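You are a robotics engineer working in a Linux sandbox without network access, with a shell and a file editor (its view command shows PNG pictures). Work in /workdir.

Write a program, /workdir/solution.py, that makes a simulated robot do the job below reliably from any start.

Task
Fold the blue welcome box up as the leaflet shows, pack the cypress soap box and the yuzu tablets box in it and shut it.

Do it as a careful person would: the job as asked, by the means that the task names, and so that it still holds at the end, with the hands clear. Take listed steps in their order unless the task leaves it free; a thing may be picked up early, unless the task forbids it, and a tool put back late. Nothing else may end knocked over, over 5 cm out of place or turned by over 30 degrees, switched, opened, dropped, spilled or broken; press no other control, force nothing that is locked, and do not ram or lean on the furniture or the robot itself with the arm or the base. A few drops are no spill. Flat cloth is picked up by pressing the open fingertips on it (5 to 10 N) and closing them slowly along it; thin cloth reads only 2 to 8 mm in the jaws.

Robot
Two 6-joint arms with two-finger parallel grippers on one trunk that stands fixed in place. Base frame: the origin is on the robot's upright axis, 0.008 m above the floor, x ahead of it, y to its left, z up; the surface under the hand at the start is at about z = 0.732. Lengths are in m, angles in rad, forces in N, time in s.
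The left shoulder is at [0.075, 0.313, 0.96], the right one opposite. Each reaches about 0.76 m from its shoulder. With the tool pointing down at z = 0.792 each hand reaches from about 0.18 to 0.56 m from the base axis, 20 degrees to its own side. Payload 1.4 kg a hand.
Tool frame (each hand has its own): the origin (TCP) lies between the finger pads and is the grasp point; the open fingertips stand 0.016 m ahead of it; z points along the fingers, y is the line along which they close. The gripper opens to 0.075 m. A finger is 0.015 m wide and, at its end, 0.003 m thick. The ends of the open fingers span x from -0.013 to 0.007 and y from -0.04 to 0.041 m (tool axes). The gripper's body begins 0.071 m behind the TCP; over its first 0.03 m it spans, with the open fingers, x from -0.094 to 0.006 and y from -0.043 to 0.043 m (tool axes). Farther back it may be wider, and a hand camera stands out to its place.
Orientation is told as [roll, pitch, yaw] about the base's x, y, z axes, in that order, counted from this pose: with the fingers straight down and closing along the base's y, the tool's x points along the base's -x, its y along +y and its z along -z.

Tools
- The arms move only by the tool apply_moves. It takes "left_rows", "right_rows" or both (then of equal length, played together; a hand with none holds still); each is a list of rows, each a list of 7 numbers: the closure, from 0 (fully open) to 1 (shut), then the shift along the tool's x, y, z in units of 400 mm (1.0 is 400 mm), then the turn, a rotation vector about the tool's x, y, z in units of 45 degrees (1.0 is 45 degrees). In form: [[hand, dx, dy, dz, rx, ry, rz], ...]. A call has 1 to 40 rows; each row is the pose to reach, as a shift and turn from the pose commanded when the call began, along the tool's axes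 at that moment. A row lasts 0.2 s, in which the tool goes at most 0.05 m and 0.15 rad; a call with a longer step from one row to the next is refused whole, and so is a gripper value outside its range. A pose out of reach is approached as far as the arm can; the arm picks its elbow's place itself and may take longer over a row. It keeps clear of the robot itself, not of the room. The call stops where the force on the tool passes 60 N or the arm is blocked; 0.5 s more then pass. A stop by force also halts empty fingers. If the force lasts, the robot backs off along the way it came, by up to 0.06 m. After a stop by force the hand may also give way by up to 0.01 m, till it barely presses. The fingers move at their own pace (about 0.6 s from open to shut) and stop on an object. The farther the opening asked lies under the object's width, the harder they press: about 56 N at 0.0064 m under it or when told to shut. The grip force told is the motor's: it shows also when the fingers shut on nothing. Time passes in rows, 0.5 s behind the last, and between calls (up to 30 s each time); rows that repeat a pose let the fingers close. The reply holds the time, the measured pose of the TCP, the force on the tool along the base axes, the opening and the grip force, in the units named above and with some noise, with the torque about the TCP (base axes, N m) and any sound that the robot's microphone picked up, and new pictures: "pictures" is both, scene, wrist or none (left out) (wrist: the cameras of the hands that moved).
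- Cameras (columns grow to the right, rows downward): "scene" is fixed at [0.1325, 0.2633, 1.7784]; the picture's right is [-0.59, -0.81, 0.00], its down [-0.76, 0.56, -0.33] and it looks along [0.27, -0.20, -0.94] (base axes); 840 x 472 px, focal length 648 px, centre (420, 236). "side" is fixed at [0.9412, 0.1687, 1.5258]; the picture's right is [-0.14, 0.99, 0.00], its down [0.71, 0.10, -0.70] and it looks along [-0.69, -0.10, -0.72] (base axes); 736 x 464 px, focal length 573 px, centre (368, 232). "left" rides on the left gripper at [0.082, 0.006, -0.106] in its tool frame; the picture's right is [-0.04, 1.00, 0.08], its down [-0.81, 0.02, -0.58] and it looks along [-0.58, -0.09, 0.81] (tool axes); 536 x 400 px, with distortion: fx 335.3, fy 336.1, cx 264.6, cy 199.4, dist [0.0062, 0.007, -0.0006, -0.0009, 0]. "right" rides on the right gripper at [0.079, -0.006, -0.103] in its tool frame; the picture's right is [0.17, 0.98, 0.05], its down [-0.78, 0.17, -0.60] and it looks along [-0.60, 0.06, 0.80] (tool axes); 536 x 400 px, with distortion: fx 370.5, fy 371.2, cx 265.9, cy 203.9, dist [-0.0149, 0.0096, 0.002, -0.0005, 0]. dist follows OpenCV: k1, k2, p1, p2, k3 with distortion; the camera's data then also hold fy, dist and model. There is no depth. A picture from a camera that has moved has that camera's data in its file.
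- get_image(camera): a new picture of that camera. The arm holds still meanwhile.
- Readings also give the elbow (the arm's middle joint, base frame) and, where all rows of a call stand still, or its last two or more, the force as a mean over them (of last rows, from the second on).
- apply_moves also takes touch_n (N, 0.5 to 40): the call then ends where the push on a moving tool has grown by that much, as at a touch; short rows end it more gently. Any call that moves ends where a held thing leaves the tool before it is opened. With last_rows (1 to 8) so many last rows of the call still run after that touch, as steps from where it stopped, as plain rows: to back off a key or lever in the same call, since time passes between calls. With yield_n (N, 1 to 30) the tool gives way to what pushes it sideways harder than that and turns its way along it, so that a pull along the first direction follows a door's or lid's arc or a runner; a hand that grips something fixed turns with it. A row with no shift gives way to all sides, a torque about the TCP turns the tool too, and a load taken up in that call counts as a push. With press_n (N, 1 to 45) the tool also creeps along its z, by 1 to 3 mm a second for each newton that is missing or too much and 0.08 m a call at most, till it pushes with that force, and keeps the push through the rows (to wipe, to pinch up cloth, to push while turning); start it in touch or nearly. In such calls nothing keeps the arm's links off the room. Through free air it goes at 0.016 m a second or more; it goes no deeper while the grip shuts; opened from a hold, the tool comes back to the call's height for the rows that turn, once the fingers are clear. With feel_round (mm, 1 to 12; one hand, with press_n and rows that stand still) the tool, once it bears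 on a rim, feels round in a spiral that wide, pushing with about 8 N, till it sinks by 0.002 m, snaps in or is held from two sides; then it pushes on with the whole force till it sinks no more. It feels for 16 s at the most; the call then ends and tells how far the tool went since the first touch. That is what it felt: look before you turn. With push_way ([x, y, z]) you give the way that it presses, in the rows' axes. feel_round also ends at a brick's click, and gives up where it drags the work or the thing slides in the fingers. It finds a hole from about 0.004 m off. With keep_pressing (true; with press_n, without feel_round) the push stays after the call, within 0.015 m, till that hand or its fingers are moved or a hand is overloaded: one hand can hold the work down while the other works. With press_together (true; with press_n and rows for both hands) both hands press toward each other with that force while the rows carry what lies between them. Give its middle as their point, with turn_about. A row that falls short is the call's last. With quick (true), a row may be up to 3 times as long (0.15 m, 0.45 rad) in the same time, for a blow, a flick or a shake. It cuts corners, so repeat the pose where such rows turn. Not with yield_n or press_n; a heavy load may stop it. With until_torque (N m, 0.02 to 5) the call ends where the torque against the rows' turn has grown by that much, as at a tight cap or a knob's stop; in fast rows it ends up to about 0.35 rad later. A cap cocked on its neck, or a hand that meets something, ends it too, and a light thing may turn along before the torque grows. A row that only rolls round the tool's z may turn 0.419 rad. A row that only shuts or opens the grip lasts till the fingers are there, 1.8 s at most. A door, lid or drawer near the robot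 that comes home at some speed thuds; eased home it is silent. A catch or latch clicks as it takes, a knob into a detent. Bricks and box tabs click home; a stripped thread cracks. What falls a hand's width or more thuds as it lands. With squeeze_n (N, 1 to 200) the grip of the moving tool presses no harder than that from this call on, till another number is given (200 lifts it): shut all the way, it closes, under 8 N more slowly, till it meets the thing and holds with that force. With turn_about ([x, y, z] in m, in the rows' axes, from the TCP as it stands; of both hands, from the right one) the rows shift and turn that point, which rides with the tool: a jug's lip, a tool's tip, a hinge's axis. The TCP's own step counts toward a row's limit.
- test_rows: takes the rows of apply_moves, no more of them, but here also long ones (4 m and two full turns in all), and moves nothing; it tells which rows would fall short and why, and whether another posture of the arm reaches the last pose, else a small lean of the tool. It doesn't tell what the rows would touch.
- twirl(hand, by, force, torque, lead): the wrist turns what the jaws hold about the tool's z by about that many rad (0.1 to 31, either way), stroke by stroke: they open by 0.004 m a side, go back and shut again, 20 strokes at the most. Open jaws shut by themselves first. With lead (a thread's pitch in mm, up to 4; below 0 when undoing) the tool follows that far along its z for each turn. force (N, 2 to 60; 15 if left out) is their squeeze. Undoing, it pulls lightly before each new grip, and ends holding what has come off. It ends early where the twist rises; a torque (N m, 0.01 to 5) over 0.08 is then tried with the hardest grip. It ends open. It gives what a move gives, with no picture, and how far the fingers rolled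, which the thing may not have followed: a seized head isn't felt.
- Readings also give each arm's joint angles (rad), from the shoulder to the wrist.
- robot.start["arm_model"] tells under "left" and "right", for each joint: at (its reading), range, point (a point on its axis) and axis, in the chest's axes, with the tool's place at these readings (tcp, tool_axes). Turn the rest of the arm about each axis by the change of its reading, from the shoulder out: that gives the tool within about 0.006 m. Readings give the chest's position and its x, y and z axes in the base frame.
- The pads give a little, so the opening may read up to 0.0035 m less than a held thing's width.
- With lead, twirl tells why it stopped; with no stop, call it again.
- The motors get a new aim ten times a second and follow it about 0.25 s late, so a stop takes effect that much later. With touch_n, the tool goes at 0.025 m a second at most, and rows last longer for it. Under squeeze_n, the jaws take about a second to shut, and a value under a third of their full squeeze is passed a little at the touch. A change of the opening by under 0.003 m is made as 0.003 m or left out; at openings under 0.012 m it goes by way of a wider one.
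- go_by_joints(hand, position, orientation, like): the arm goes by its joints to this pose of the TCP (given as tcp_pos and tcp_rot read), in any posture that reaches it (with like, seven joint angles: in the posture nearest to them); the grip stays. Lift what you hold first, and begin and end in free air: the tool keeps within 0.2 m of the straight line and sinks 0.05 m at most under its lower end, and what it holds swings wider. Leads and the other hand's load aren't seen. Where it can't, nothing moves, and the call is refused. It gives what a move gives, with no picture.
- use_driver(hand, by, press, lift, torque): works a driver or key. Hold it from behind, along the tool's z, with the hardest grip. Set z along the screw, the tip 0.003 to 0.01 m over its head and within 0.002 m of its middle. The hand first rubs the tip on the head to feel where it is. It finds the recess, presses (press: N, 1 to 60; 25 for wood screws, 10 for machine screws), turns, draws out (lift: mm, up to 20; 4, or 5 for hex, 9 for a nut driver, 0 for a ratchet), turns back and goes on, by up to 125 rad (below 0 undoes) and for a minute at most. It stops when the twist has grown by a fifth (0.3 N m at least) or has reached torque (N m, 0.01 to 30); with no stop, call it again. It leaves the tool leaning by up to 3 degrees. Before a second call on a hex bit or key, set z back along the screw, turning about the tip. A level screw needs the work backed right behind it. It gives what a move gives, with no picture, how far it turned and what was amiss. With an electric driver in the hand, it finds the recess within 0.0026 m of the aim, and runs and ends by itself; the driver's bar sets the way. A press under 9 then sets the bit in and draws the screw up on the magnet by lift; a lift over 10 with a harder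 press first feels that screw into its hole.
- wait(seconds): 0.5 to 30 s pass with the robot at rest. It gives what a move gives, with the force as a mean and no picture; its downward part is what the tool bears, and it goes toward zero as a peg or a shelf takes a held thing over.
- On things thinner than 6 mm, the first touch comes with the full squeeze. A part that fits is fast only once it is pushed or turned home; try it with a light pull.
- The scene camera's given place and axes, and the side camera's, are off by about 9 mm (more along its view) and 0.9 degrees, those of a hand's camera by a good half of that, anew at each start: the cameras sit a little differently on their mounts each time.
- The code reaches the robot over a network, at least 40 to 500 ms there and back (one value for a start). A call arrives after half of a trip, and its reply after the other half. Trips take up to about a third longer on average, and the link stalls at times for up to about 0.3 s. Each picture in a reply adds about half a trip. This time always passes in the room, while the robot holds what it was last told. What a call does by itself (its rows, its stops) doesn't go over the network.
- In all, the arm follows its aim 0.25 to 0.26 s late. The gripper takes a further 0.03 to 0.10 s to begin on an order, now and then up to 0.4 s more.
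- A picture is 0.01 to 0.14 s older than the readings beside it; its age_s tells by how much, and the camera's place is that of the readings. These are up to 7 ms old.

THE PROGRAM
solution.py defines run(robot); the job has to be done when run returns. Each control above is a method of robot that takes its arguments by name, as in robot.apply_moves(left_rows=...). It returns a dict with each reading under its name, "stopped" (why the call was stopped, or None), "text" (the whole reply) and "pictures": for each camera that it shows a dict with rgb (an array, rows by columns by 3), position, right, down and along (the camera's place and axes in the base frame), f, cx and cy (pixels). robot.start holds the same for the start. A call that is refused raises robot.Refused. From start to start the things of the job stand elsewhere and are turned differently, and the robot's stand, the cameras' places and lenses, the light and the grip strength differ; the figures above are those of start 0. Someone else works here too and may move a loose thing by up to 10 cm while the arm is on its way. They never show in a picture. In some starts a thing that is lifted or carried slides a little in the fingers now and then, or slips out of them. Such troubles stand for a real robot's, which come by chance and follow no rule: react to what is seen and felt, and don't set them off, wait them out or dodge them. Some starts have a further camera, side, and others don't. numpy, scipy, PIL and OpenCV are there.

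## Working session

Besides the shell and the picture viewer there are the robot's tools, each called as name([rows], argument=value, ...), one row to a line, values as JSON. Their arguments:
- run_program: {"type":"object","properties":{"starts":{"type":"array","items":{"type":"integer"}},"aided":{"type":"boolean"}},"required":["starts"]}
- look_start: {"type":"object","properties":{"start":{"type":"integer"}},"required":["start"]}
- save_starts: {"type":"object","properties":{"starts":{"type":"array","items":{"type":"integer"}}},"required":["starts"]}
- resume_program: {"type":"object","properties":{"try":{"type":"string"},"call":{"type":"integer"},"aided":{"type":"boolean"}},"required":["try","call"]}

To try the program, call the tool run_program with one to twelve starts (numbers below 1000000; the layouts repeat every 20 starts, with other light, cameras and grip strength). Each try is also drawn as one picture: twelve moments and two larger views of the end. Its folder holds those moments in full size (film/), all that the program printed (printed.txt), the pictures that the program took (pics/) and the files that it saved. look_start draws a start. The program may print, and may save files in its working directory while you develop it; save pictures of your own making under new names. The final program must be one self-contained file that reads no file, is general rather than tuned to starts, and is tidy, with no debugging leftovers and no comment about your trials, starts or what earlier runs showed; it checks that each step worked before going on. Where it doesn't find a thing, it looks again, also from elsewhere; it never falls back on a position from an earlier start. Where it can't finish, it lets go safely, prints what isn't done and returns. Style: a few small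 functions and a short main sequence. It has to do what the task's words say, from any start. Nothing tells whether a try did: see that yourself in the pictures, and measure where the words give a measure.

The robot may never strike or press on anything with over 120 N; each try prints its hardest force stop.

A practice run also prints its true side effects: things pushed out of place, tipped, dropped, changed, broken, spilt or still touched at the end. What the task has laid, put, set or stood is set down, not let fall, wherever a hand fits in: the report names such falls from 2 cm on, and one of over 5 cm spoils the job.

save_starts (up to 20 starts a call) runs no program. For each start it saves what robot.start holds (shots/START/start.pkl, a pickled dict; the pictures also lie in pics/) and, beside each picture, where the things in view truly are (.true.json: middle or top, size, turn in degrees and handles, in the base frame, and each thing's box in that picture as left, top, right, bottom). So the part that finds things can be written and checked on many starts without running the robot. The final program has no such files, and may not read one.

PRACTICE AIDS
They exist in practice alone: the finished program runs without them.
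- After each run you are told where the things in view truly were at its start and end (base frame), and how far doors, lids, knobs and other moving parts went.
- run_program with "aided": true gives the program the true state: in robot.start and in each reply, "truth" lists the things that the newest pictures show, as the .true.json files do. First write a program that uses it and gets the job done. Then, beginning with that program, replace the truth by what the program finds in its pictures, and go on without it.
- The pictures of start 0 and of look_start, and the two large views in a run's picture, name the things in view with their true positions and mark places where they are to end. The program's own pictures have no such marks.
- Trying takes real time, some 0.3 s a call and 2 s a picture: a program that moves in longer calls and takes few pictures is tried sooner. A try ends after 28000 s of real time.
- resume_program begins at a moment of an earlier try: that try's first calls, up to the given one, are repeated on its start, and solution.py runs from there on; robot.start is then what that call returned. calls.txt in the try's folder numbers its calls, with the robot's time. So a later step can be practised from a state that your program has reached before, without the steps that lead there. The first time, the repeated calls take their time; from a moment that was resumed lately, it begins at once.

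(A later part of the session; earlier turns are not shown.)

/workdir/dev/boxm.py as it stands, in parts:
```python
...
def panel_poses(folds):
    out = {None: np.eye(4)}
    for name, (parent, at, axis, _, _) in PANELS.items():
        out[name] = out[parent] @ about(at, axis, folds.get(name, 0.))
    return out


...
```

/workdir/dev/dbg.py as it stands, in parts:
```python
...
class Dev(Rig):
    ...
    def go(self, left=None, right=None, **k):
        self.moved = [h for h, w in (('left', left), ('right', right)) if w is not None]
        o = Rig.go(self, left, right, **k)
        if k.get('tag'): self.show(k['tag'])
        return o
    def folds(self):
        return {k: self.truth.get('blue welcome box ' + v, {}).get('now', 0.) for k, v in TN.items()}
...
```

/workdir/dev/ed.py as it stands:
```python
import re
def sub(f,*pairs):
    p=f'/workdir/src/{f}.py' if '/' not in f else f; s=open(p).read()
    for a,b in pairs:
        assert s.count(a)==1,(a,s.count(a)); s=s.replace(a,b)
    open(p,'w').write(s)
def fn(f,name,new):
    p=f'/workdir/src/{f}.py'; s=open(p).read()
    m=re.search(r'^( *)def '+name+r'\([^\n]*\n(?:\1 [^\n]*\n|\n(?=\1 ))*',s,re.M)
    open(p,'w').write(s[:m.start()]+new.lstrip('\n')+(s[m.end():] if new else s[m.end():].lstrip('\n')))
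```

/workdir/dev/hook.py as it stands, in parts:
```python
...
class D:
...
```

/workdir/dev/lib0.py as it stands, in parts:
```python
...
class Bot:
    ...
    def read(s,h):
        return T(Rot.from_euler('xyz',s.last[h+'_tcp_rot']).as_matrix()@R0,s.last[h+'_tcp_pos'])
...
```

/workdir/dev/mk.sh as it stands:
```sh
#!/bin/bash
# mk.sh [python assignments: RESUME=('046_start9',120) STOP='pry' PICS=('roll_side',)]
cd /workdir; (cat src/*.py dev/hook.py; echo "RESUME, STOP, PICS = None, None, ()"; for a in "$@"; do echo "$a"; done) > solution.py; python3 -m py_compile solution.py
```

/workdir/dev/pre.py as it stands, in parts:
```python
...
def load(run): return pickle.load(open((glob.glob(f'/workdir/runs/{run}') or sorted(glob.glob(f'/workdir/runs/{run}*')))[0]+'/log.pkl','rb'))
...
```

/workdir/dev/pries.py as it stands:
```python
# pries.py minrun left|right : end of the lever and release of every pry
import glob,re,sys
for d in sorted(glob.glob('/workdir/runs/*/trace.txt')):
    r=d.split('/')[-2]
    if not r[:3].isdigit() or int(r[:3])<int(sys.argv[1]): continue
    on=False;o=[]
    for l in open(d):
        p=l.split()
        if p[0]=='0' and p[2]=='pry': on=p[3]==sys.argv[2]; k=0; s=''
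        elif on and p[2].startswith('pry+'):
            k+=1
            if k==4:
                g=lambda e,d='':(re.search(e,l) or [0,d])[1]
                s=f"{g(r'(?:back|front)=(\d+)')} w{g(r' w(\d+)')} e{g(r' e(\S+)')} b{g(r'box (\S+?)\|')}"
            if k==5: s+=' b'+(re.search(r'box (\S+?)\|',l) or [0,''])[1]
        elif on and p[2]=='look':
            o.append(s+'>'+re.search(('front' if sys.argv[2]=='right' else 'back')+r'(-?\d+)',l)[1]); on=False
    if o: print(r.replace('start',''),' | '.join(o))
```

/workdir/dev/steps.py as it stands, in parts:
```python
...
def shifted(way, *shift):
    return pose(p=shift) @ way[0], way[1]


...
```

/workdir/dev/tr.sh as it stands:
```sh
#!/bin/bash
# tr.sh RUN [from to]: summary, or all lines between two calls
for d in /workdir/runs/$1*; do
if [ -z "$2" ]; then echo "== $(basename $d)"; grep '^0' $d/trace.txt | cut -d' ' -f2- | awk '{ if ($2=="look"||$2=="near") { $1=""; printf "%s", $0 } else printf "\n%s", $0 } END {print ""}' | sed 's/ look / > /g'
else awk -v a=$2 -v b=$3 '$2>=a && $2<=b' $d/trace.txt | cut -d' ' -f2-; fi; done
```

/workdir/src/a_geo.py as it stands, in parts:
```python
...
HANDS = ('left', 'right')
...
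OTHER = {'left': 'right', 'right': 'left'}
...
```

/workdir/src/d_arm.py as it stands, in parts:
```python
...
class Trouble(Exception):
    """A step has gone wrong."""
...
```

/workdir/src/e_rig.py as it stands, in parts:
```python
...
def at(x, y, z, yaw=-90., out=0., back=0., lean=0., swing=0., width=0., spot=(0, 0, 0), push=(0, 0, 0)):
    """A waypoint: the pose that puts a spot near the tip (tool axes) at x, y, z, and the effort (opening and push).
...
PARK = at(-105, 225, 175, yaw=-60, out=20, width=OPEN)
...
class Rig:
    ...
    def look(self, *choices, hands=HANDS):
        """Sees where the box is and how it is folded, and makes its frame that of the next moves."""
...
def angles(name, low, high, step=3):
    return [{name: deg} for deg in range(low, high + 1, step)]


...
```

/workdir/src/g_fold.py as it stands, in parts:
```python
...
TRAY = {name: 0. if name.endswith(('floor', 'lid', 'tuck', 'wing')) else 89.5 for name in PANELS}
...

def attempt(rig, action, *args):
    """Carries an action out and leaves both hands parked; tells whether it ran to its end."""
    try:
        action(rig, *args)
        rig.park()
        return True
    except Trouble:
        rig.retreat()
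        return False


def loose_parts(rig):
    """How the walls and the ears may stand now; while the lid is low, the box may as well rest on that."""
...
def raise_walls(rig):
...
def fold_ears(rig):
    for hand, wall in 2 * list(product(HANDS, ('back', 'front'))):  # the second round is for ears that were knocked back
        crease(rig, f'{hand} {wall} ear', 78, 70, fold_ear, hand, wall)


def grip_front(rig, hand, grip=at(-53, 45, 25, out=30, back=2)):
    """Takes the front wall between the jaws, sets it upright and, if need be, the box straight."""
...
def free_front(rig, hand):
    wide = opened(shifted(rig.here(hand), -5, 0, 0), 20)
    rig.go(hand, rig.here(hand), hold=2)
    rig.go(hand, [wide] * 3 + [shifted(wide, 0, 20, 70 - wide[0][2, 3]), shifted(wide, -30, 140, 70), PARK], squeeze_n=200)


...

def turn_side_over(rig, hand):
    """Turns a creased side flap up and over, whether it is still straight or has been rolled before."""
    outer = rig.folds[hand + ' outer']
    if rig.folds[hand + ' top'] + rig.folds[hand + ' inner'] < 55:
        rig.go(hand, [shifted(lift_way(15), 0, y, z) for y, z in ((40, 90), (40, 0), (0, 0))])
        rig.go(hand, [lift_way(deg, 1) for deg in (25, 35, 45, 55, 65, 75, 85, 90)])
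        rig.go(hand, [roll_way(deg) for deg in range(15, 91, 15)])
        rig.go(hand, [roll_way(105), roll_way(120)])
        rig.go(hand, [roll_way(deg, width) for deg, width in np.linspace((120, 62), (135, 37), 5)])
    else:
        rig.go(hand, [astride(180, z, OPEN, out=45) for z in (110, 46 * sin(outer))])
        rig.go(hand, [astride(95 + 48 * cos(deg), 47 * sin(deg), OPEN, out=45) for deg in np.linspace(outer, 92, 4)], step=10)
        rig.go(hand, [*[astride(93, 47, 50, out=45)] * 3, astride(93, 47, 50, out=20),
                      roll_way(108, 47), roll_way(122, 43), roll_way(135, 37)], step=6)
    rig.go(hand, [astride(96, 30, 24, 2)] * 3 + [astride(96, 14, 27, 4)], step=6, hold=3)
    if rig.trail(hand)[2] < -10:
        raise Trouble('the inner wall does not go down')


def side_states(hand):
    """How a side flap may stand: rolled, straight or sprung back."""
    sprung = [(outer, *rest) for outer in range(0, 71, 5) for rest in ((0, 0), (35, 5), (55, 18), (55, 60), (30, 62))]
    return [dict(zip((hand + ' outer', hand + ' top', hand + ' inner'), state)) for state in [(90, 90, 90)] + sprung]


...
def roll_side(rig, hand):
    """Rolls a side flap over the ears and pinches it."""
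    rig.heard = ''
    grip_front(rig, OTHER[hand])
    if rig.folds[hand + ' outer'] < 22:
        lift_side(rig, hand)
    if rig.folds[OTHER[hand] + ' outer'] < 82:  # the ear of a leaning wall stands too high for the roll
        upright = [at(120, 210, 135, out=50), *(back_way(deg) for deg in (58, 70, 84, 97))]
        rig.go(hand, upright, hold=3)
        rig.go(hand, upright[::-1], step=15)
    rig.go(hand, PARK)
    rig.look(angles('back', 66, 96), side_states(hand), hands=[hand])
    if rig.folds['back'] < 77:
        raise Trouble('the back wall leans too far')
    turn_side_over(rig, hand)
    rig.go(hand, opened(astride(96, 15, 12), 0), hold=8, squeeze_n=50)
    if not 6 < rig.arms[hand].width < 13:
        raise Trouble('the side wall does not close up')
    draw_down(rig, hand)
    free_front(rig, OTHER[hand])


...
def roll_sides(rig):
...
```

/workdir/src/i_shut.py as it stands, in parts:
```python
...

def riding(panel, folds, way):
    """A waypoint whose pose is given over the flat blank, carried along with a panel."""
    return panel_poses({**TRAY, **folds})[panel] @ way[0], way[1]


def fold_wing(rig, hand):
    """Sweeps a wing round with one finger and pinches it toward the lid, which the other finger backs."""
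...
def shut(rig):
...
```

run_program(starts=[425,426,428,413,414,306], aided=true)

```text
start 425: the program ran to its end; ended at 308 s after 161 calls; force stops 0; side effects: none; picture: runs/131_start425/film.png
truly, at the start (base frame, m): blue welcome box middle [0.271, 0.055, 0.739], turned -107.0 degrees; cypress soap box middle [0.454, -0.253, 0.746], turned -10.0 degrees; blue welcome box inside top [0.275, 0.054, 0.74], turned -107.0 degrees; yuzu tablets box middle [0.531, 0.333, 0.745], turned -165.0 degrees; blue welcome box right back ear middle [0.314, -0.075, 0.739], turned to 0.0 degrees (shut 90.0, open 0.0); blue welcome box right lid wing middle [0.394, -0.09, 0.739], turned to 0.0 degrees (shut 90.0, open 0.0); blue welcome box right outer wall middle [0.236, -0.062, 0.739], turned to -0.0 degrees (shut 90.0, open 0.0); blue welcome box right wall top middle [0.226, -0.093, 0.739], turned to -0.0 degrees (shut 90.0, open 0.0); blue welcome box back wall middle [0.349, 0.032, 0.739], turned to -0.0 degrees (shut 90.0, open 0.0); blue welcome box right inner wall middle [0.217, -0.123, 0.739], turned to -0.0 degrees (shut 90.0, open 0.0); blue welcome box lid middle [0.424, 0.009, 0.739], turned to -0.0 degrees (shut 90.0, open 0.0); blue welcome box right front ear middle [0.163, -0.029, 0.739], turned to -0.0 degrees (shut 90.0, open 0.0); blue welcome box tuck flap middle [0.496, -0.013, 0.739], turned to -0.0 degrees (shut 90.0, open 0.0); blue welcome box front wall middle [0.195, 0.079, 0.739], turned to 0.0 degrees (shut 90.0, open 0.0); blue welcome box left back ear middle [0.38, 0.14, 0.739], turned to 0.0 degrees (shut 90.0, open 0.0); blue welcome box left lid wing middle [0.454, 0.107, 0.739], turned to 0.0 degrees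 (shut 90.0, open 0.0)
truly, at the end (base frame, m): blue welcome box middle [0.38, 0.016, 0.739], turned -89.0 degrees; cypress soap box middle [0.455, -0.267, 0.746], turned 2.0 degrees; blue welcome box inside top [0.384, 0.016, 0.74], turned -89.0 degrees; yuzu tablets box middle [0.531, 0.333, 0.745], turned -165.0 degrees; blue welcome box left front ear middle [0.299, 0.127, 0.746], turned to 0.2 degrees (shut 90.0, open 0.0); blue welcome box left inner wall middle [0.376, 0.203, 0.739], turned to 0.0 degrees (shut 90.0, open 0.0); blue welcome box right inner wall middle [0.383, -0.17, 0.739], turned to 0.5 degrees (shut 90.0, open 0.0); blue welcome box left wall top middle [0.377, 0.171, 0.739], turned to 0.4 degrees (shut 90.0, open 0.0); blue welcome box right front ear middle [0.304, -0.098, 0.746], turned to 0.9 degrees (shut 90.0, open 0.0); blue welcome box left lid wing middle [0.452, 0.121, 0.844], turned to 1.5 degrees (shut 90.0, open 0.0); blue welcome box right wall top middle [0.383, -0.138, 0.739], turned to -0.5 degrees (shut 90.0, open 0.0); blue welcome box left outer wall middle [0.377, 0.139, 0.739], turned to 0.0 degrees (shut 90.0, open 0.0); blue welcome box right lid wing middle [0.456, -0.085, 0.844], turned to 0.2 degrees (shut 90.0, open 0.0); blue welcome box right outer wall middle [0.382, -0.106, 0.739], turned to 0.0 degrees (shut 90.0, open 0.0); blue welcome box left back ear middle [0.436, 0.13, 0.765], turned to -1.2 degrees (shut 90.0, open 0.0); blue welcome box right back ear middle [0.44, -0.095, 0.765], turned to -1.2 degrees (shut 90.0, open 0.0)
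truly, parts that move: blue welcome box right back ear turns from 90 (shut) to 0 (open) degrees: 0 at the start, -3.3 to 0 on the way, -1.2 at the end; blue welcome box right lid wing turns from 90 (shut) to 0 (open) degrees: 0 at the start, 0 to 0.2 on the way, 0.2 at the end; blue welcome box right outer wall turns from 90 (shut) to 0 (open) degrees: -0 at the start, -0.1 to 0.3 on the way, 0 at the end; blue welcome box right wall top turns from 90 (shut) to 0 (open) degrees: -0 at the start, -0.5 to -0 on the way, -0.5 at the end; blue welcome box back wall turns from 90 (shut) to 0 (open) degrees: -0 at the start, -0 to 77.1 on the way, 77.1 at the end; blue welcome box right inner wall turns from 90 (shut) to 0 (open) degrees: -0 at the start, -0 to 0.6 on the way, 0.5 at the end; blue welcome box lid turns from 90 (shut) to 0 (open) degrees: -0 at the start, -0.3 to 9.4 on the way, 1.3 at the end; blue welcome box right front ear turns from 90 (shut) to 0 (open) degrees: -0 at the start, -0 to 0.9 on the way, 0.9 at the end
STOP 328 s

start 426: the program ran to its end; ended at 326 s after 178 calls; force stops 0; side effects: none; picture: runs/131_start426/film.png
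truly, at the start (base frame, m): blue welcome box middle [0.29, 0.174, 0.74], turned -82.0 degrees; cypress soap box middle [0.439, -0.124, 0.747], turned -144.0 degrees; blue welcome box inside top [0.294, 0.175, 0.742], turned -82.0 degrees; yuzu tablets box middle [0.399, 0.504, 0.747], turned 149.0 degrees; blue welcome box left wall top middle [0.269, 0.328, 0.74], turned to -0.0 degrees (shut 90.0, open 0.0); blue welcome box left inner wall middle [0.265, 0.359, 0.74], turned to -0.0 degrees (shut 90.0, open 0.0); blue welcome box left outer wall middle [0.273, 0.296, 0.74], turned to -0.0 degrees (shut 90.0, open 0.0); blue welcome box left back ear middle [0.353, 0.297, 0.74], turned to 0.0 degrees (shut 90.0, open 0.0); blue welcome box left front ear middle [0.196, 0.275, 0.74], turned to -0.0 degrees (shut 90.0, open 0.0); blue welcome box left lid wing middle [0.434, 0.298, 0.74], turned to 0.0 degrees (shut 90.0, open 0.0); blue welcome box back wall middle [0.37, 0.185, 0.74], turned to -0.0 degrees (shut 90.0, open 0.0); blue welcome box front wall middle [0.211, 0.163, 0.74], turned to 0.0 degrees (shut 90.0, open 0.0); blue welcome box lid middle [0.448, 0.196, 0.74], turned to -0.0 degrees (shut 90.0, open 0.0); blue welcome box tuck flap middle [0.523, 0.206, 0.74], turned to -0.0 degrees (shut 90.0, open 0.0); welcome box leaflet middle [0.64, 0.289, 0.871], turned -67.0 degrees; blue welcome box right back ear middle [0.384, 0.074, 0.74], turned to 0.0 degrees (shut 90.0, open 0.0)
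truly, at the end (base frame, m): blue welcome box middle [0.377, 0.017, 0.74], turned -89.0 degrees; cypress soap box middle [0.55, -0.208, 0.747], turned -176.0 degrees; blue welcome box inside top [0.381, 0.017, 0.742], turned -89.0 degrees; yuzu tablets box middle [0.399, 0.504, 0.747], turned 149.0 degrees; blue welcome box left front ear middle [0.297, 0.128, 0.747], turned to 0.4 degrees (shut 90.0, open 0.0); blue welcome box right inner wall middle [0.379, -0.17, 0.74], turned to 0.5 degrees (shut 90.0, open 0.0); blue welcome box left inner wall middle [0.374, 0.203, 0.74], turned to 0.0 degrees (shut 90.0, open 0.0); blue welcome box right front ear middle [0.3, -0.097, 0.748], turned to 0.8 degrees (shut 90.0, open 0.0); blue welcome box left wall top middle [0.375, 0.171, 0.74], turned to 0.0 degrees (shut 90.0, open 0.0); blue welcome box right wall top middle [0.379, -0.138, 0.74], turned to -0.5 degrees (shut 90.0, open 0.0); blue welcome box left lid wing middle [0.45, 0.121, 0.846], turned to 1.5 degrees (shut 90.0, open 0.0); blue welcome box left outer wall middle [0.375, 0.139, 0.74], turned to 0.0 degrees (shut 90.0, open 0.0); blue welcome box right lid wing middle [0.453, -0.086, 0.846], turned to -0.0 degrees (shut 90.0, open 0.0); blue welcome box right outer wall middle [0.378, -0.106, 0.74], turned to 0.0 degrees (shut 90.0, open 0.0); blue welcome box left back ear middle [0.434, 0.13, 0.767], turned to -1.2 degrees (shut 90.0, open 0.0); blue welcome box right back ear middle [0.436, -0.095, 0.767], turned to -1.2 degrees (shut 90.0, open 0.0)
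truly, parts that move: blue welcome box left wall top turns from 90 (shut) to 0 (open) degrees: -0 at the start, -0.1 to 0.1 on the way, 0 at the end; blue welcome box left inner wall turns from 90 (shut) to 0 (open) degrees: -0 at the start, -0 to -0 on the way, 0 at the end; blue welcome box left outer wall turns from 90 (shut) to 0 (open) degrees: -0 at the start, -0 to 0.2 on the way, 0 at the end; blue welcome box left back ear turns from 90 (shut) to 0 (open) degrees: 0 at the start, -3.2 to 5.6 on the way, -1.2 at the end; blue welcome box left front ear turns from 90 (shut) to 0 (open) degrees: -0 at the start, -0 to 0.4 on the way, 0.4 at the end; blue welcome box left lid wing turns from 90 (shut) to 0 (open) degrees: 0 at the start, 0 to 8.1 on the way, 1.5 at the end; blue welcome box back wall turns from 90 (shut) to 0 (open) degrees: -0 at the start, -0 to 77 on the way, 77 at the end; blue welcome box front wall turns from 90 (shut) to 0 (open) degrees: 0 at the start, 0 to 39.7 on the way, 15 at the end
STOP 349 s

start 428: the program ran to its end; ended at 360 s after 186 calls; force stops 0; side effects: none; picture: runs/131_start428/film.png
truly, at the start (base frame, m): blue welcome box middle [0.337, 0.084, 0.74], turned -122.0 degrees; cypress soap box middle [0.466, -0.296, 0.747], turned -92.0 degrees; blue welcome box inside top [0.34, 0.082, 0.742], turned -122.0 degrees; yuzu tablets box middle [0.549, 0.358, 0.747], turned -83.0 degrees; blue welcome box right back ear middle [0.345, -0.053, 0.74], turned to 0.0 degrees (shut 90.0, open 0.0); blue welcome box right wall top middle [0.255, -0.048, 0.74], turned to -0.0 degrees (shut 90.0, open 0.0); blue welcome box right inner wall middle [0.238, -0.074, 0.74], turned to -0.0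 degrees (shut 90.0, open 0.0); blue welcome box right outer wall middle [0.272, -0.02, 0.74], turned to -0.0 degrees (shut 90.0, open 0.0); blue welcome box right lid wing middle [0.418, -0.088, 0.74], turned to 0.0 degrees (shut 90.0, open 0.0); blue welcome box front wall middle [0.269, 0.126, 0.74], turned to 0.0 degrees (shut 90.0, open 0.0); blue welcome box left front ear middle [0.329, 0.221, 0.74], turned to -0.0 degrees (shut 90.0, open 0.0); blue welcome box left outer wall middle [0.402, 0.188, 0.74], turned to -0.0 degrees (shut 90.0, open 0.0); blue welcome box right front ear middle [0.21, 0.03, 0.74], turned to -0.0 degrees (shut 90.0, open 0.0); blue welcome box back wall middle [0.405, 0.041, 0.74], turned to -0.0 degrees (shut 90.0, open 0.0); blue welcome box left wall top middle [0.419, 0.215, 0.74], turned to -0.0 degrees (shut 90.0, open 0.0); blue welcome box lid middle [0.472, -0.001, 0.74], turned to -0.0 degrees (shut 90.0, open 0.0)
truly, at the end (base frame, m): blue welcome box middle [0.383, -0.003, 0.74], turned -90.0 degrees; cypress soap box middle [0.466, -0.296, 0.747], turned -92.0 degrees; blue welcome box inside top [0.387, -0.003, 0.742], turned -90.0 degrees; yuzu tablets box middle [0.549, 0.358, 0.747], turned -83.0 degrees; blue welcome box right front ear middle [0.306, -0.116, 0.75], turned to 1.0 degrees (shut 90.0, open 0.0); blue welcome box left front ear middle [0.305, 0.109, 0.749], turned to 0.8 degrees (shut 90.0, open 0.0); blue welcome box right inner wall middle [0.383, -0.19, 0.74], turned to 0.3 degrees (shut 90.0, open 0.0); blue welcome box left inner wall middle [0.382, 0.183, 0.74], turned to 0.0 degrees (shut 90.0, open 0.0); blue welcome box right wall top middle [0.383, -0.158, 0.74], turned to -0.4 degrees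 (shut 90.0, open 0.0); blue welcome box left wall top middle [0.382, 0.152, 0.74], turned to -0.0 degrees (shut 90.0, open 0.0); blue welcome box right lid wing middle [0.459, -0.106, 0.846], turned to -0.0 degrees (shut 90.0, open 0.0); blue welcome box right outer wall middle [0.383, -0.126, 0.74], turned to 0.0 degrees (shut 90.0, open 0.0); blue welcome box left lid wing middle [0.458, 0.1, 0.846], turned to 1.5 degrees (shut 90.0, open 0.0); blue welcome box left outer wall middle [0.383, 0.119, 0.74], turned to 0.0 degrees (shut 90.0, open 0.0); blue welcome box right back ear middle [0.441, -0.115, 0.767], turned to -1.3 degrees (shut 90.0, open 0.0); blue welcome box left back ear middle [0.441, 0.109, 0.767], turned to -1.3 degrees (shut 90.0, open 0.0)
truly, parts that move: blue welcome box right back ear turns from 90 (shut) to 0 (open) degrees: 0 at the start, -2.3 to 0 on the way, -1.3 at the end; blue welcome box right wall top turns from 90 (shut) to 0 (open) degrees: -0 at the start, -0.5 to -0 on the way, -0.4 at the end; blue welcome box right inner wall turns from 90 (shut) to 0 (open) degrees: -0 at the start, -0 to 0.6 on the way, 0.3 at the end; blue welcome box right outer wall turns from 90 (shut) to 0 (open) degrees: -0 at the start, -0.2 to 0.4 on the way, 0 at the end; blue welcome box right lid wing turns from 90 (shut) to 0 (open) degrees: 0 at the start, -0.1 to 0 on the way, -0 at the end; blue welcome box front wall turns from 90 (shut) to 0 (open) degrees: 0 at the start, 0 to 47.9 on the way, 19.2 at the end; blue welcome box left front ear turns from 90 (shut) to 0 (open) degrees: -0 at the start, -0 to 0.9 on the way, 0.8 at the end; blue welcome box left outer wall turns from 90 (shut) to 0 (open) degrees: -0 at the start, -0 to 0.3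 on the way, 0 at the end
STOP 371 s

start 413: the program ran to its end; ended at 838 s after 465 calls; force stops 0; side effects: none; picture: runs/131_start413/film.png
truly, at the start (base frame, m): blue welcome box middle [0.252, -0.098, 0.747], turned -104.0 degrees; cypress soap box middle [0.363, -0.357, 0.754], turned 154.0 degrees; blue welcome box inside top [0.256, -0.099, 0.748], turned -104.0 degrees; yuzu tablets box middle [0.539, 0.209, 0.754], turned -139.0 degrees; blue welcome box right back ear middle [0.302, -0.226, 0.747], turned to 0.0 degrees (shut 90.0, open 0.0); blue welcome box right lid wing middle [0.382, -0.236, 0.747], turned to 0.0 degrees (shut 90.0, open 0.0); blue welcome box right outer wall middle [0.223, -0.217, 0.747], turned to -0.0 degrees (shut 90.0, open 0.0); blue welcome box right wall top middle [0.215, -0.248, 0.747], turned to -0.0 degrees (shut 90.0, open 0.0); blue welcome box right inner wall middle [0.207, -0.279, 0.747], turned to -0.0 degrees (shut 90.0, open 0.0); blue welcome box back wall middle [0.33, -0.117, 0.747], turned to -0.0 degrees (shut 90.0, open 0.0); blue welcome box lid middle [0.407, -0.136, 0.747], turned to -0.0 degrees (shut 90.0, open 0.0); blue welcome box right front ear middle [0.148, -0.188, 0.747], turned to -0.0 degrees (shut 90.0, open 0.0); blue welcome box tuck flap middle [0.48, -0.154, 0.747], turned to -0.0 degrees (shut 90.0, open 0.0); blue welcome box front wall middle [0.174, -0.079, 0.747], turned to 0.0 degrees (shut 90.0, open 0.0); blue welcome box left lid wing middle [0.432, -0.036, 0.747], turned to 0.0 degrees (shut 90.0, open 0.0); blue welcome box left back ear middle [0.356, -0.008, 0.747], turned to 0.0 degrees (shut 90.0, open 0.0)
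truly, at the end (base frame, m): blue welcome box middle [0.388, -0.036, 0.747], turned -90.0 degrees; cypress soap box middle [0.363, -0.357, 0.754], turned 154.0 degrees; blue welcome box inside top [0.392, -0.036, 0.748], turned -90.0 degrees; yuzu tablets box middle [0.555, 0.232, 0.754], turned 180.0 degrees; blue welcome box right front ear middle [0.309, -0.148, 0.754], turned to 1.1 degrees (shut 90.0, open 0.0); blue welcome box right inner wall middle [0.387, -0.222, 0.747], turned to 0.4 degrees (shut 90.0, open 0.0); blue welcome box right wall top middle [0.387, -0.191, 0.747], turned to -0.4 degrees (shut 90.0, open 0.0); blue welcome box right lid wing middle [0.463, -0.139, 0.852], turned to -0.0 degrees (shut 90.0, open 0.0); blue welcome box left inner wall middle [0.389, 0.151, 0.747], turned to 0.0 degrees (shut 90.0, open 0.0); blue welcome box right outer wall middle [0.387, -0.158, 0.747], turned to 0.0 degrees (shut 90.0, open 0.0); blue welcome box left front ear middle [0.31, 0.077, 0.754], turned to 0.4 degrees (shut 90.0, open 0.0); blue welcome box left wall top middle [0.389, 0.119, 0.747], turned to 0.0 degrees (shut 90.0, open 0.0); blue welcome box right back ear middle [0.446, -0.148, 0.773], turned to -1.4 degrees (shut 90.0, open 0.0); blue welcome box left lid wing middle [0.464, 0.067, 0.852], turned to 1.5 degrees (shut 90.0, open 0.0); blue welcome box left outer wall middle [0.389, 0.087, 0.747], turned to 0.0 degrees (shut 90.0, open 0.0); blue welcome box front wall middle [0.309, -0.035, 0.754], turned to 14.7 degrees (shut 90.0, open 0.0)
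truly, parts that move: blue welcome box right back ear turns from 90 (shut) to 0 (open) degrees: 0 at the start, -1.4 to 0 on the way, -1.4 at the end; blue welcome box right lid wing turns from 90 (shut) to 0 (open) degrees: 0 at the start, 0 to 0 on the way, -0 at the end; blue welcome box right outer wall turns from 90 (shut) to 0 (open) degrees: -0 at the start, -0 to 0.1 on the way, 0 at the end; blue welcome box right wall top turns from 90 (shut) to 0 (open) degrees: -0 at the start, -0.5 to -0 on the way, -0.4 at the end; blue welcome box right inner wall turns from 90 (shut) to 0 (open) degrees: -0 at the start, -0 to 0.5 on the way, 0.4 at the end; blue welcome box back wall turns from 90 (shut) to 0 (open) degrees: -0 at the start, -0 to 83.4 on the way, 76.3 at the end; blue welcome box lid turns from 90 (shut) to 0 (open) degrees: -0 at the start, -1.2 to 9.6 on the way, 1.3 at the end; blue welcome box right front ear turns from 90 (shut) to 0 (open) degrees: -0 at the start, -0 to 1.4 on the way, 1.1 at the end
STOP 723 s

start 414: the program ran to its end; ended at 413 s after 209 calls; force stops 0; side effects: none; picture: runs/131_start414/film.png
truly, at the start (base frame, m): blue welcome box middle [0.429, -0.057, 0.736], turned -134.0 degrees; cypress soap box middle [0.505, -0.312, 0.744], turned -115.0 degrees; blue welcome box inside top [0.432, -0.06, 0.738], turned -134.0 degrees; yuzu tablets box middle [0.601, 0.391, 0.742], turned -64.0 degrees; blue welcome box right outer wall middle [0.343, -0.145, 0.736], turned to -0.0 degrees (shut 90.0, open 0.0); blue welcome box right front ear middle [0.294, -0.082, 0.736], turned to -0.0 degrees (shut 90.0, open 0.0); blue welcome box right wall top middle [0.321, -0.168, 0.736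], turned to -0.0 degrees (shut 90.0, open 0.0); blue welcome box right inner wall middle [0.299, -0.191, 0.736], turned to -0.0 degrees (shut 90.0, open 0.0); blue welcome box right back ear middle [0.407, -0.193, 0.736], turned to 0.0 degrees (shut 90.0, open 0.0); blue welcome box front wall middle [0.371, -0.001, 0.736], turned to 0.0 degrees (shut 90.0, open 0.0); blue welcome box back wall middle [0.487, -0.113, 0.736], turned to -0.0 degrees (shut 90.0, open 0.0); blue welcome box right lid wing middle [0.471, -0.242, 0.736], turned to 0.0 degrees (shut 90.0, open 0.0); blue welcome box lid middle [0.543, -0.168, 0.736], turned to -0.0 degrees (shut 90.0, open 0.0); blue welcome box left front ear middle [0.451, 0.079, 0.736], turned to -0.0 degrees (shut 90.0, open 0.0); blue welcome box left outer wall middle [0.514, 0.031, 0.736], turned to -0.0 degrees (shut 90.0, open 0.0); blue welcome box left back ear middle [0.564, -0.032, 0.736], turned to 0.0 degrees (shut 90.0, open 0.0)
truly, at the end (base frame, m): blue welcome box middle [0.384, 0.004, 0.736], turned -90.0 degrees; cypress soap box middle [0.505, -0.33, 0.744], turned -179.0 degrees; blue welcome box inside top [0.388, 0.004, 0.738], turned -90.0 degrees; yuzu tablets box middle [0.601, 0.391, 0.742], turned -64.0 degrees; blue welcome box left front ear middle [0.305, 0.116, 0.744], turned to 0.4 degrees (shut 90.0, open 0.0); blue welcome box left inner wall middle [0.382, 0.19, 0.736], turned to -0.0 degrees (shut 90.0, open 0.0); blue welcome box right front ear middle [0.307, -0.109, 0.745], turned to 0.4 degrees (shut 90.0, open 0.0); blue welcome box right inner wall middle [0.385, -0.182, 0.736], turned to 0.5 degrees (shut 90.0, open 0.0); blue welcome box left wall top middle [0.383,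 0.159, 0.736], turned to -0.0 degrees (shut 90.0, open 0.0); blue welcome box right wall top middle [0.385, -0.151, 0.736], turned to -0.5 degrees (shut 90.0, open 0.0); blue welcome box left lid wing middle [0.457, 0.108, 0.842], turned to 1.5 degrees (shut 90.0, open 0.0); blue welcome box right lid wing middle [0.459, -0.098, 0.842], turned to 0.0 degrees (shut 90.0, open 0.0); blue welcome box left outer wall middle [0.383, 0.127, 0.736], turned to 0.0 degrees (shut 90.0, open 0.0); blue welcome box right outer wall middle [0.385, -0.118, 0.736], turned to 0.0 degrees (shut 90.0, open 0.0); blue welcome box left back ear middle [0.441, 0.117, 0.763], turned to -1.2 degrees (shut 90.0, open 0.0); blue welcome box right back ear middle [0.443, -0.108, 0.763], turned to -1.2 degrees (shut 90.0, open 0.0)
truly, parts that move: blue welcome box right outer wall turns from 90 (shut) to 0 (open) degrees: -0 at the start, -0.6 to 0.5 on the way, 0 at the end; blue welcome box right front ear turns from 90 (shut) to 0 (open) degrees: -0 at the start, -0 to 0.4 on the way, 0.4 at the end; blue welcome box right wall top turns from 90 (shut) to 0 (open) degrees: -0 at the start, -0.5 to -0 on the way, -0.5 at the end; blue welcome box right inner wall turns from 90 (shut) to 0 (open) degrees: -0 at the start, -0 to 0.6 on the way, 0.5 at the end; blue welcome box right back ear turns from 90 (shut) to 0 (open) degrees: 0 at the start, -2.9 to 0.9 on the way, -1.2 at the end; blue welcome box front wall turns from 90 (shut) to 0 (open) degrees: 0 at the start, 0 to 45.5 on the way, 16.7 at the end; blue welcome box back wall turns from 90 (shut) to 0 (open) degrees: -0 at the start, -0 to 77 on the way, 77 at the end; blue welcome box right lid wing turns from 90 (shut) to 0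 (open) degrees: 0 at the start, 0 to 0.4 on the way, 0 at the end
STOP 414 s

start 306: the program ran to its end; ended at 322 s after 176 calls; force stops 0; side effects: none; picture: runs/131_start306/film.png
truly, at the start (base frame, m): blue welcome box middle [0.29, 0.174, 0.74], turned -82.0 degrees; cypress soap box middle [0.439, -0.124, 0.747], turned -144.0 degrees; blue welcome box inside top [0.294, 0.175, 0.742], turned -82.0 degrees; yuzu tablets box middle [0.399, 0.504, 0.747], turned 149.0 degrees; blue welcome box right wall top middle [0.311, 0.021, 0.74], turned to -0.0 degrees (shut 90.0, open 0.0); blue welcome box right outer wall middle [0.307, 0.053, 0.74], turned to -0.0 degrees (shut 90.0, open 0.0); blue welcome box right front ear middle [0.227, 0.052, 0.74], turned to -0.0 degrees (shut 90.0, open 0.0); blue welcome box right inner wall middle [0.316, -0.01, 0.74], turned to -0.0 degrees (shut 90.0, open 0.0); blue welcome box right back ear middle [0.384, 0.074, 0.74], turned to 0.0 degrees (shut 90.0, open 0.0); blue welcome box front wall middle [0.211, 0.163, 0.74], turned to 0.0 degrees (shut 90.0, open 0.0); blue welcome box back wall middle [0.37, 0.185, 0.74], turned to -0.0 degrees (shut 90.0, open 0.0); blue welcome box right lid wing middle [0.462, 0.094, 0.74], turned to 0.0 degrees (shut 90.0, open 0.0); blue welcome box left inner wall middle [0.265, 0.359, 0.74], turned to -0.0 degrees (shut 90.0, open 0.0); blue welcome box lid middle [0.448, 0.196, 0.74], turned to -0.0 degrees (shut 90.0, open 0.0); blue welcome box left front ear middle [0.196, 0.275, 0.74], turned to -0.0 degrees (shut 90.0, open 0.0); blue welcome box left wall top middle [0.269, 0.328, 0.74], turned to -0.0 degrees (shut 90.0, open 0.0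)
truly, at the end (base frame, m): blue welcome box middle [0.38, 0.007, 0.74], turned -90.0 degrees; cypress soap box middle [0.545, -0.211, 0.747], turned -180.0 degrees; blue welcome box inside top [0.384, 0.007, 0.742], turned -90.0 degrees; yuzu tablets box middle [0.399, 0.504, 0.747], turned 149.0 degrees; blue welcome box left front ear middle [0.303, 0.12, 0.748], turned to 1.1 degrees (shut 90.0, open 0.0); blue welcome box left inner wall middle [0.381, 0.194, 0.74], turned to -0.0 degrees (shut 90.0, open 0.0); blue welcome box right inner wall middle [0.379, -0.179, 0.74], turned to 0.4 degrees (shut 90.0, open 0.0); blue welcome box right front ear middle [0.302, -0.105, 0.747], turned to 0.6 degrees (shut 90.0, open 0.0); blue welcome box left wall top middle [0.381, 0.162, 0.74], turned to 0.3 degrees (shut 90.0, open 0.0); blue welcome box right wall top middle [0.38, -0.148, 0.74], turned to -0.4 degrees (shut 90.0, open 0.0); blue welcome box left lid wing middle [0.455, 0.11, 0.846], turned to 1.5 degrees (shut 90.0, open 0.0); blue welcome box right lid wing middle [0.454, -0.096, 0.846], turned to 0.0 degrees (shut 90.0, open 0.0); blue welcome box left outer wall middle [0.381, 0.13, 0.74], turned to 0.0 degrees (shut 90.0, open 0.0); blue welcome box right outer wall middle [0.38, -0.115, 0.74], turned to 0.0 degrees (shut 90.0, open 0.0); blue welcome box left back ear middle [0.439, 0.119, 0.767], turned to -1.1 degrees (shut 90.0, open 0.0); blue welcome box right back ear middle [0.438, -0.105, 0.767], turned to -1.1 degrees (shut 90.0, open 0.0)
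truly, parts that move: blue welcome box right wall top turns from 90 (shut) to 0 (open) degrees: -0 at the start, -0.5 to -0 on the way, -0.4 at the end; blue welcome box right outer wall turns from 90 (shut) to 0 (open) degrees: -0 at the start, -0.1 to 0.4 on the way, 0 at the end; blue welcome box right front ear turns from 90 (shut) to 0 (open) degrees: -0 at the start, -0 to 0.6 on the way, 0.6 at the end; blue welcome box right inner wall turns from 90 (shut) to 0 (open) degrees: -0 at the start, -0 to 0.5 on the way, 0.4 at the end; blue welcome box right back ear turns from 90 (shut) to 0 (open) degrees: 0 at the start, -3.7 to 0.1 on the way, -1.1 at the end; blue welcome box front wall turns from 90 (shut) to 0 (open) degrees: 0 at the start, 0 to 39.5 on the way, 14.6 at the end; blue welcome box back wall turns from 90 (shut) to 0 (open) degrees: -0 at the start, -0 to 77.3 on the way, 77.2 at the end; blue welcome box right lid wing turns from 90 (shut) to 0 (open) degrees: 0 at the start, 0 to 0 on the way, 0 at the end
STOP 344 s
```

```bash
cd /workdir && python3 dev/early.py 131; python3 dev/pries.py 131 left; python3 dev/pries.py 131 right; python3 dev/sum.py 131 | grep -o "^[0-9_a-z]*\|\[[^]]*\]" | tr '\n' ' '; echo; bash dev/tr.sh 131_start425 100 145 | grep -A22 "back4" | cut -c1-120 | head -24
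```

```text
131_306 s270 P17 B43 s381 F15 B77
131_413 s273 P4 s269 P^14T s271 B42 s385 F4 s380 F5 s384 F9 s384 F15 s379 B76
131_414 s392 s353 P10 P18 B45 s378 F8 F17 B77
131_425 s261 P18 B45 s381 F15 B77
131_426 s266 P16 B43 s378 F15 B77
131_428 s307 P11 P^18 s309 B45 s384 F11 s385 F19 B77
131_306 40 w51 e3,2,-10 b b>17
131_413 4 w e-21,15,-21 b0,12,0 b7,13,0>4 | 35 w51 e-15,14,-12 b-26,14,-3 b-26,15,-4>14
131_414 10 w e-19,4,-24 b b>10 | 49 w50 e-2,2,-14 b-5,-1,-1 b-5,-1,-1>18
131_425 50 w64 e-6,7,-5 b b>18
131_426 47 w64 e-6,4,-7 b b>16
131_428 11 w e-16,7,-21 b b>11 | 46 w51 e-2,2,-12 b-8,0,-1 b-6,0,-2>18
131_306 40 w54 e-10,3,-5 b b>15
131_413 4 w e-2,11,-18 b-19,-14,1 b-33,-27,0>4 |  w e-12,19,-16 b-23,-23,1 b-29,-29,0>5 | 9 w e-13,17,-17 b-27,-21,-1 b-34,-25,-1>9 | 40 w53 e-9,12,-7 b-2,-14,0 b-7,-20,-1>15
131_414 8 w e5,2,-17 b b>8 | 46 w54 e-6,2,-7 b b>17
131_425 40 w57 e-8,3,-6 b b>15
131_426 40 w56 e-9,1,-4 b b>15
131_428 11 w e-12,15,-15 b-25,-18,-1 b-30,-22,-1>11 | 48 w53 e-11,8,-5 b-3,-6,0 b-4,-6,-1>19
131_start306 [176 STOP] 131_start413 [465 STOP] 131_start414 [209 STOP] 131_start425 [105 ! hold+4 right hand : row 6 (row 6: robot's body; short by 0.009 m and 0.035 rad)] [161 STOP] 131_start426 [123 ! hold+4 right hand : row 8 (row 8: robot's body; short by 0.009 m and 0.035 rad)] [178 STOP] 131_start428 [186 STOP] 
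114   look 263,19,-4 e-1,0,0 back45+0
114 slide 
115 slide+22 || l -161,218,3.6 e2,1,1 r -190,171,4.5 e0,1,2
116 slide+23 || l -161,219,3.4 e2,1,1 r -190,171,4.2 e0,1,2
117 slide+26 || l -161,218,3.7 e-4,1,1 r -189,171,4.6 e-5,0,1
118 slide+26 || l -158,218,3.6 e-7,2,1 r -180,170,4.6 e-1,-1,1
119 slide+26 |box 3,0,0| l -149,216,3.7 e-4,0,0 r -175,172,5.5 e-4,1,1
120 slide+26 |box 10,0,0| l -142,216,4.9 e-3,0,1 r -169,172,6.0 e-5,1,1
121 slide+26 |box 15,0,0| l -136,216,4.7 e-4,0,1 r -163,172,5.6 e-8,0,2
122 slide+26 |box 23,1,0| l -130,216,4.5 e-4,1,1 r -154,172,6.2 e-7,0,2
123 slide+26 |box 29,1,0| l -123,216,4.6 e-4,0,1 r -148,173,5.4 e-9,0,2
124 slide+26 |box 36,0,1| l -118,215,3.6 e-5,0,0 r -140,173,5.5 e-9,0,2
125 slide+26 |box 43,2,1| l -111,215,4.9 e-4,0,1 r -132,173,5.2 e-9,0,2
126 slide+26 |box 50,2,1| l -105,214,4.5 e-5,-1,1 r -125,173,5.6 e-11,0,2
127 slide+26 |box 60,3,2| l -98,214,4.7 e-4,-1,1 r -113,173,5.4 e-6,0,1
128 slide+26 |box 68,2,2| l -92,214,3.5 e-4,-1,0 r -103,173,5.5 e-5,0,2
129 slide+26 |box 75,2,2| l -85,213,4.9 e-3,-1,1 r -96,173,5.5 e-5,-1,2
130 slide+26 |box 82,3,3| l -78,213,4.2 e-3,-1,0 r -89,173,5.3 e-6,-1,1
131 slide+26 |box 90,3,3| l -72,213,4.7 e-3,-1,1 r -79,174,5.4 e-4,0,1
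132 slide+26 |box 98,4,3| l -66,213,4.0 e-3,-1,0 r -71,173,5.2 e-4,-1,1
133 slide+26 |box 105,4,4| l -59,212,5.3 e-3,-1,1 r -63,174,5.7 e-4,-1,1
134 slide+26 |box 113,3,4| l -53,212,4.1 e-3,-2,1 r -54,174,5.3 e-4,-1,1
135 slide+26 |box 120,4,4| l -46,212,4.7 e-3,-2,1 r -46,174,5.3 e-4,-1,1
--
```

```bash
cd /workdir; cat > /tmp/q.py <<'E'
exec(open('/workdir/dev/pre.py').read())
E=[]
for d in sorted(glob.glob('/workdir/runs/1[0-3]*/states.pkl')):
    r=d.split('/')[-2]
    try: S=pickle.load(open(d,'rb'))
    except Exception as e: continue
    for l in open(d[:-10]+'trace.txt'):
        p=l.split()
        if p[0]=='0' and p[2]=='roll_side' and int(p[1]) in S:
            s=pickle.loads(S[int(p[1])]); h=p[3]; t=s['truth'].get(f'blue welcome box {h} lid wing')
            if t: E.append((r,p[1],h,t['now'],s['rig']['folds'][h+' wing']))
for h in HANDS:
    e=np.array([x[4] for x in E if x[2]==h and x[3]<4]); print(h,len(e),np.percentile(e,[0,5,50,95,100]))
print([ (x[0],x[1],x[2],round(x[3]),round(x[4])) for x in E if x[3]>=4 or x[4]>5])
E
python3 /tmp/q.py; cat dev/do.sh; grep -n "roll_side" runs/128_start314/trace.txt | grep ":0"
```

```text
left 67 [-6.  -1.1  0.6  4.3  9.7]
right 69 [-1.2 -1.1 -0.1  1.   2.8]
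[('105_start119', '358', 'left', 1, 10), ('114_start310', '378', 'left', 55, 23), ('114_start310', '404', 'left', 76, 25), ('114_start310', '423', 'left', 75, 25), ('114_start310', '429', 'left', 75, 25), ('116_start310', '378', 'left', 55, 23), ('116_start310', '404', 'left', 78, 44), ('116_start310', '423', 'left', 77, 54), ('116_start310', '443', 'left', 78, 56), ('116_start310', '462', 'left', 78, 72), ('116_start310', '482', 'left', 78, 78), ('118_start308', '338', 'left', 1, 5), ('125_start308', '339', 'left', 1, 5)]
#!/bin/bash
# do.sh RUN call [assignments] <<< code : resumes and runs the code with rig
r=$1; n=$2; shift 2; /workdir/dev/mk.sh "RESUME=('$r',$n)" "DO=r'''$(cat)
'''" "$@"
218:0 275 roll_side right
259:0 318 roll_side left
```

```bash
cd /workdir && cat > /tmp/e.py <<'E'
exec(open('/workdir/dev/ed.py').read())
R='''def riding(panel, folds, way):
    """A waypoint whose pose is given over the flat blank, carried along with a panel."""
    return panel_poses({**TRAY, **folds})[panel] @ way[0], way[1]


'''
sub('i_shut',(R,''))
sub('g_fold',
 ("def attempt(rig, action, *args):", R+"def attempt(rig, action, *args):"),
 ("def turn_side_over(rig, hand):", '''def flatten_wing(rig, hand):
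    """Takes a wing of the lid that is bent into the side flap's way by its faces and turns it back."""
    def way(deg, width=0.):
        return riding('left wing', {**rig.folds, 'left wing': deg}, at(172, 108, 0, out=20, back=-90, width=width))

    now = rig.folds[hand + ' wing']
    rig.go(hand, [shifted(way(now, 44), 0, 20, 50), way(now, 44), way(now, 16)], hold=2)
    rig.go(hand, way(now), hold=3, squeeze_n=30)
    rig.go(hand, [way(deg) for deg in np.linspace(now, -20 - now / 2, 8)], hold=20)
    rig.go(hand, [way(0), *[way(0, 44)] * 3, shifted(way(0, 44), 0, 20, 50), PARK], squeeze_n=200)
    rig.folds[hand + ' wing'] = 0.


def turn_side_over(rig, hand):'''),
 ("""    rig.look(angles('back', 66, 96), side_states(hand), hands=[hand])
    if rig.folds['back'] < 77:
        raise Trouble('the back wall leans too far')
""", """    rig.look(angles('back', 66, 96), side_states(hand), angles(hand + ' wing', 0, 84, 12), hands=[hand])
    if rig.folds['back'] < 77:
        raise Trouble('the back wall leans too far')
    if rig.folds[hand + ' wing'] > 9:
        flatten_wing(rig, hand)
"""))
E
python3 /tmp/e.py; bash dev/mk.sh "RESUME=('114_start310',378)" "STOP='put_in'"
```

```text
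(no output)
```

resume_program(try="114_start310", call=378, aided=true)

```text
refused: try: one of 129_start419, 129_start415, 130_start428, 130_start425, 130_start426, 130_start413, 131_start425, 131_start306, 131_start426, 131_start428, 131_start414, 131_start413
```

```bash
cd /workdir && grep "^0.*fold_back" runs/131_start425/trace.txt; bash dev/do.sh 131_start425 150 <<'E'
raise_walls(rig); fold_ears(rig)
def bend(rig, hand, end):
    def way(deg, width=0.):
        return riding('left wing', {**rig.folds, 'left wing': deg}, at(172, 108, 0, out=20, back=-90, width=width))
    grip_front(rig, OTHER[hand])
    rig.go(hand, [shifted(way(0, 44), 0, 20, 50), way(0, 44), way(0, 16)], hold=2)
    rig.go(hand, way(0), hold=3, squeeze_n=30)
    rig.go(hand, [way(deg) for deg in np.linspace(0, end, 8)], hold=20)
    e = end / 2.3
    rig.go(hand, [way(e), *[way(e, 44)] * 3, shifted(way(e, 44), 0, 20, 50), PARK], squeeze_n=200)
    free_front(rig, OTHER[hand])
for h, e in (('right', 46), ('left', 90)):
    attempt(rig, bend, h, e); rig.look(*loose_parts(rig))
D.step = 4; roll_sides(rig); D.step = 6; shut(rig)
E
```

```text
0 103 fold_back left 94
0 150 fold_back left 142
```

resume_program(try="131_start425", call=150, aided=true)

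```text
start 425: the program ran to its end; ended at 1061 s after 333 calls; force stops 0; side effects: none; picture: runs/132_start425/film.png
truly, at the start (base frame, m): blue welcome box middle [0.271, 0.055, 0.739], turned -107.0 degrees; cypress soap box middle [0.454, -0.253, 0.746], turned -10.0 degrees; blue welcome box inside top [0.275, 0.054, 0.74], turned -107.0 degrees; yuzu tablets box middle [0.531, 0.333, 0.745], turned -165.0 degrees; blue welcome box right back ear middle [0.314, -0.075, 0.739], turned to 0.0 degrees (shut 90.0, open 0.0); blue welcome box right lid wing middle [0.394, -0.09, 0.739], turned to 0.0 degrees (shut 90.0, open 0.0); blue welcome box right outer wall middle [0.236, -0.062, 0.739], turned to -0.0 degrees (shut 90.0, open 0.0); blue welcome box right wall top middle [0.226, -0.093, 0.739], turned to -0.0 degrees (shut 90.0, open 0.0); blue welcome box back wall middle [0.349, 0.032, 0.739], turned to -0.0 degrees (shut 90.0, open 0.0); blue welcome box right inner wall middle [0.217, -0.123, 0.739], turned to -0.0 degrees (shut 90.0, open 0.0); blue welcome box lid middle [0.424, 0.009, 0.739], turned to -0.0 degrees (shut 90.0, open 0.0); blue welcome box right front ear middle [0.163, -0.029, 0.739], turned to -0.0 degrees (shut 90.0, open 0.0); blue welcome box tuck flap middle [0.496, -0.013, 0.739], turned to -0.0 degrees (shut 90.0, open 0.0); blue welcome box front wall middle [0.195, 0.079, 0.739], turned to 0.0 degrees (shut 90.0, open 0.0); blue welcome box left back ear middle [0.38, 0.14, 0.739], turned to 0.0 degrees (shut 90.0, open 0.0); blue welcome box left lid wing middle [0.454, 0.107, 0.739], turned to 0.0 degrees (shut 90.0, open 0.0)
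truly, at the end (base frame, m): blue welcome box middle [0.386, 0.016, 0.739], turned -89.0 degrees; cypress soap box middle [0.455, -0.267, 0.746], turned 2.0 degrees; blue welcome box inside top [0.39, 0.016, 0.74], turned -89.0 degrees; yuzu tablets box middle [0.531, 0.333, 0.745], turned -165.0 degrees; blue welcome box left wall top middle [0.384, 0.106, 0.796], turned to 94.1 degrees (shut 90.0, open 0.0); blue welcome box left front ear middle [0.354, 0.106, 0.766], turned to 89.4 degrees (shut 90.0, open 0.0); blue welcome box right wall top middle [0.388, -0.074, 0.796], turned to 92.9 degrees (shut 90.0, open 0.0); blue welcome box left outer wall middle [0.384, 0.11, 0.768], turned to 89.5 degrees (shut 90.0, open 0.0); blue welcome box left lid wing middle [0.385, 0.098, 0.773], turned to 91.8 degrees (shut 90.0, open 0.0); blue welcome box left inner wall middle [0.384, 0.103, 0.768], turned to 85.2 degrees (shut 90.0, open 0.0); blue welcome box right outer wall middle [0.388, -0.077, 0.768], turned to 89.5 degrees (shut 90.0, open 0.0); blue welcome box left back ear middle [0.412, 0.107, 0.766], turned to 89.5 degrees (shut 90.0, open 0.0); blue welcome box right inner wall middle [0.388, -0.07, 0.768], turned to 86.4 degrees (shut 90.0, open 0.0); blue welcome box right lid wing middle [0.389, -0.066, 0.773], turned to 90.2 degrees (shut 90.0, open 0.0); blue welcome box right back ear middle [0.417, -0.073, 0.766], turned to 89.5 degrees (shut 90.0, open 0.0); blue welcome box front wall middle [0.334, 0.015, 0.767], turned to 89.3 degrees (shut 90.0, open 0.0)
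truly, parts that move: blue welcome box right back ear turns from 90 (shut) to 0 (open) degrees: 0 at the start, -33.3 to 152 on the way, 89.5 at the end; blue welcome box right lid wing turns from 90 (shut) to 0 (open) degrees: 0 at the start, -31.3 to 157 on the way, 90.2 at the end; blue welcome box right outer wall turns from 90 (shut) to 0 (open) degrees: -0 at the start, -0.2 to 90.4 on the way, 89.5 at the end; blue welcome box right wall top turns from 90 (shut) to 0 (open) degrees: -0 at the start, -0.6 to 99.6 on the way, 92.9 at the end; blue welcome box back wall turns from 90 (shut) to 0 (open) degrees: -0 at the start, -0 to 149.5 on the way, 91.1 at the end; blue welcome box right inner wall turns from 90 (shut) to 0 (open) degrees: -0 at the start, -0 to 111 on the way, 86.4 at the end; blue welcome box lid turns from 90 (shut) to 0 (open) degrees: -0 at the start, -9.4 to 91.5 on the way, 91.5 at the end; blue welcome box right front ear turns from 90 (shut) to 0 (open) degrees: -0 at the start, -27.8 to 151.8 on the way, 89.4 at the end
STOP 1222 s
```

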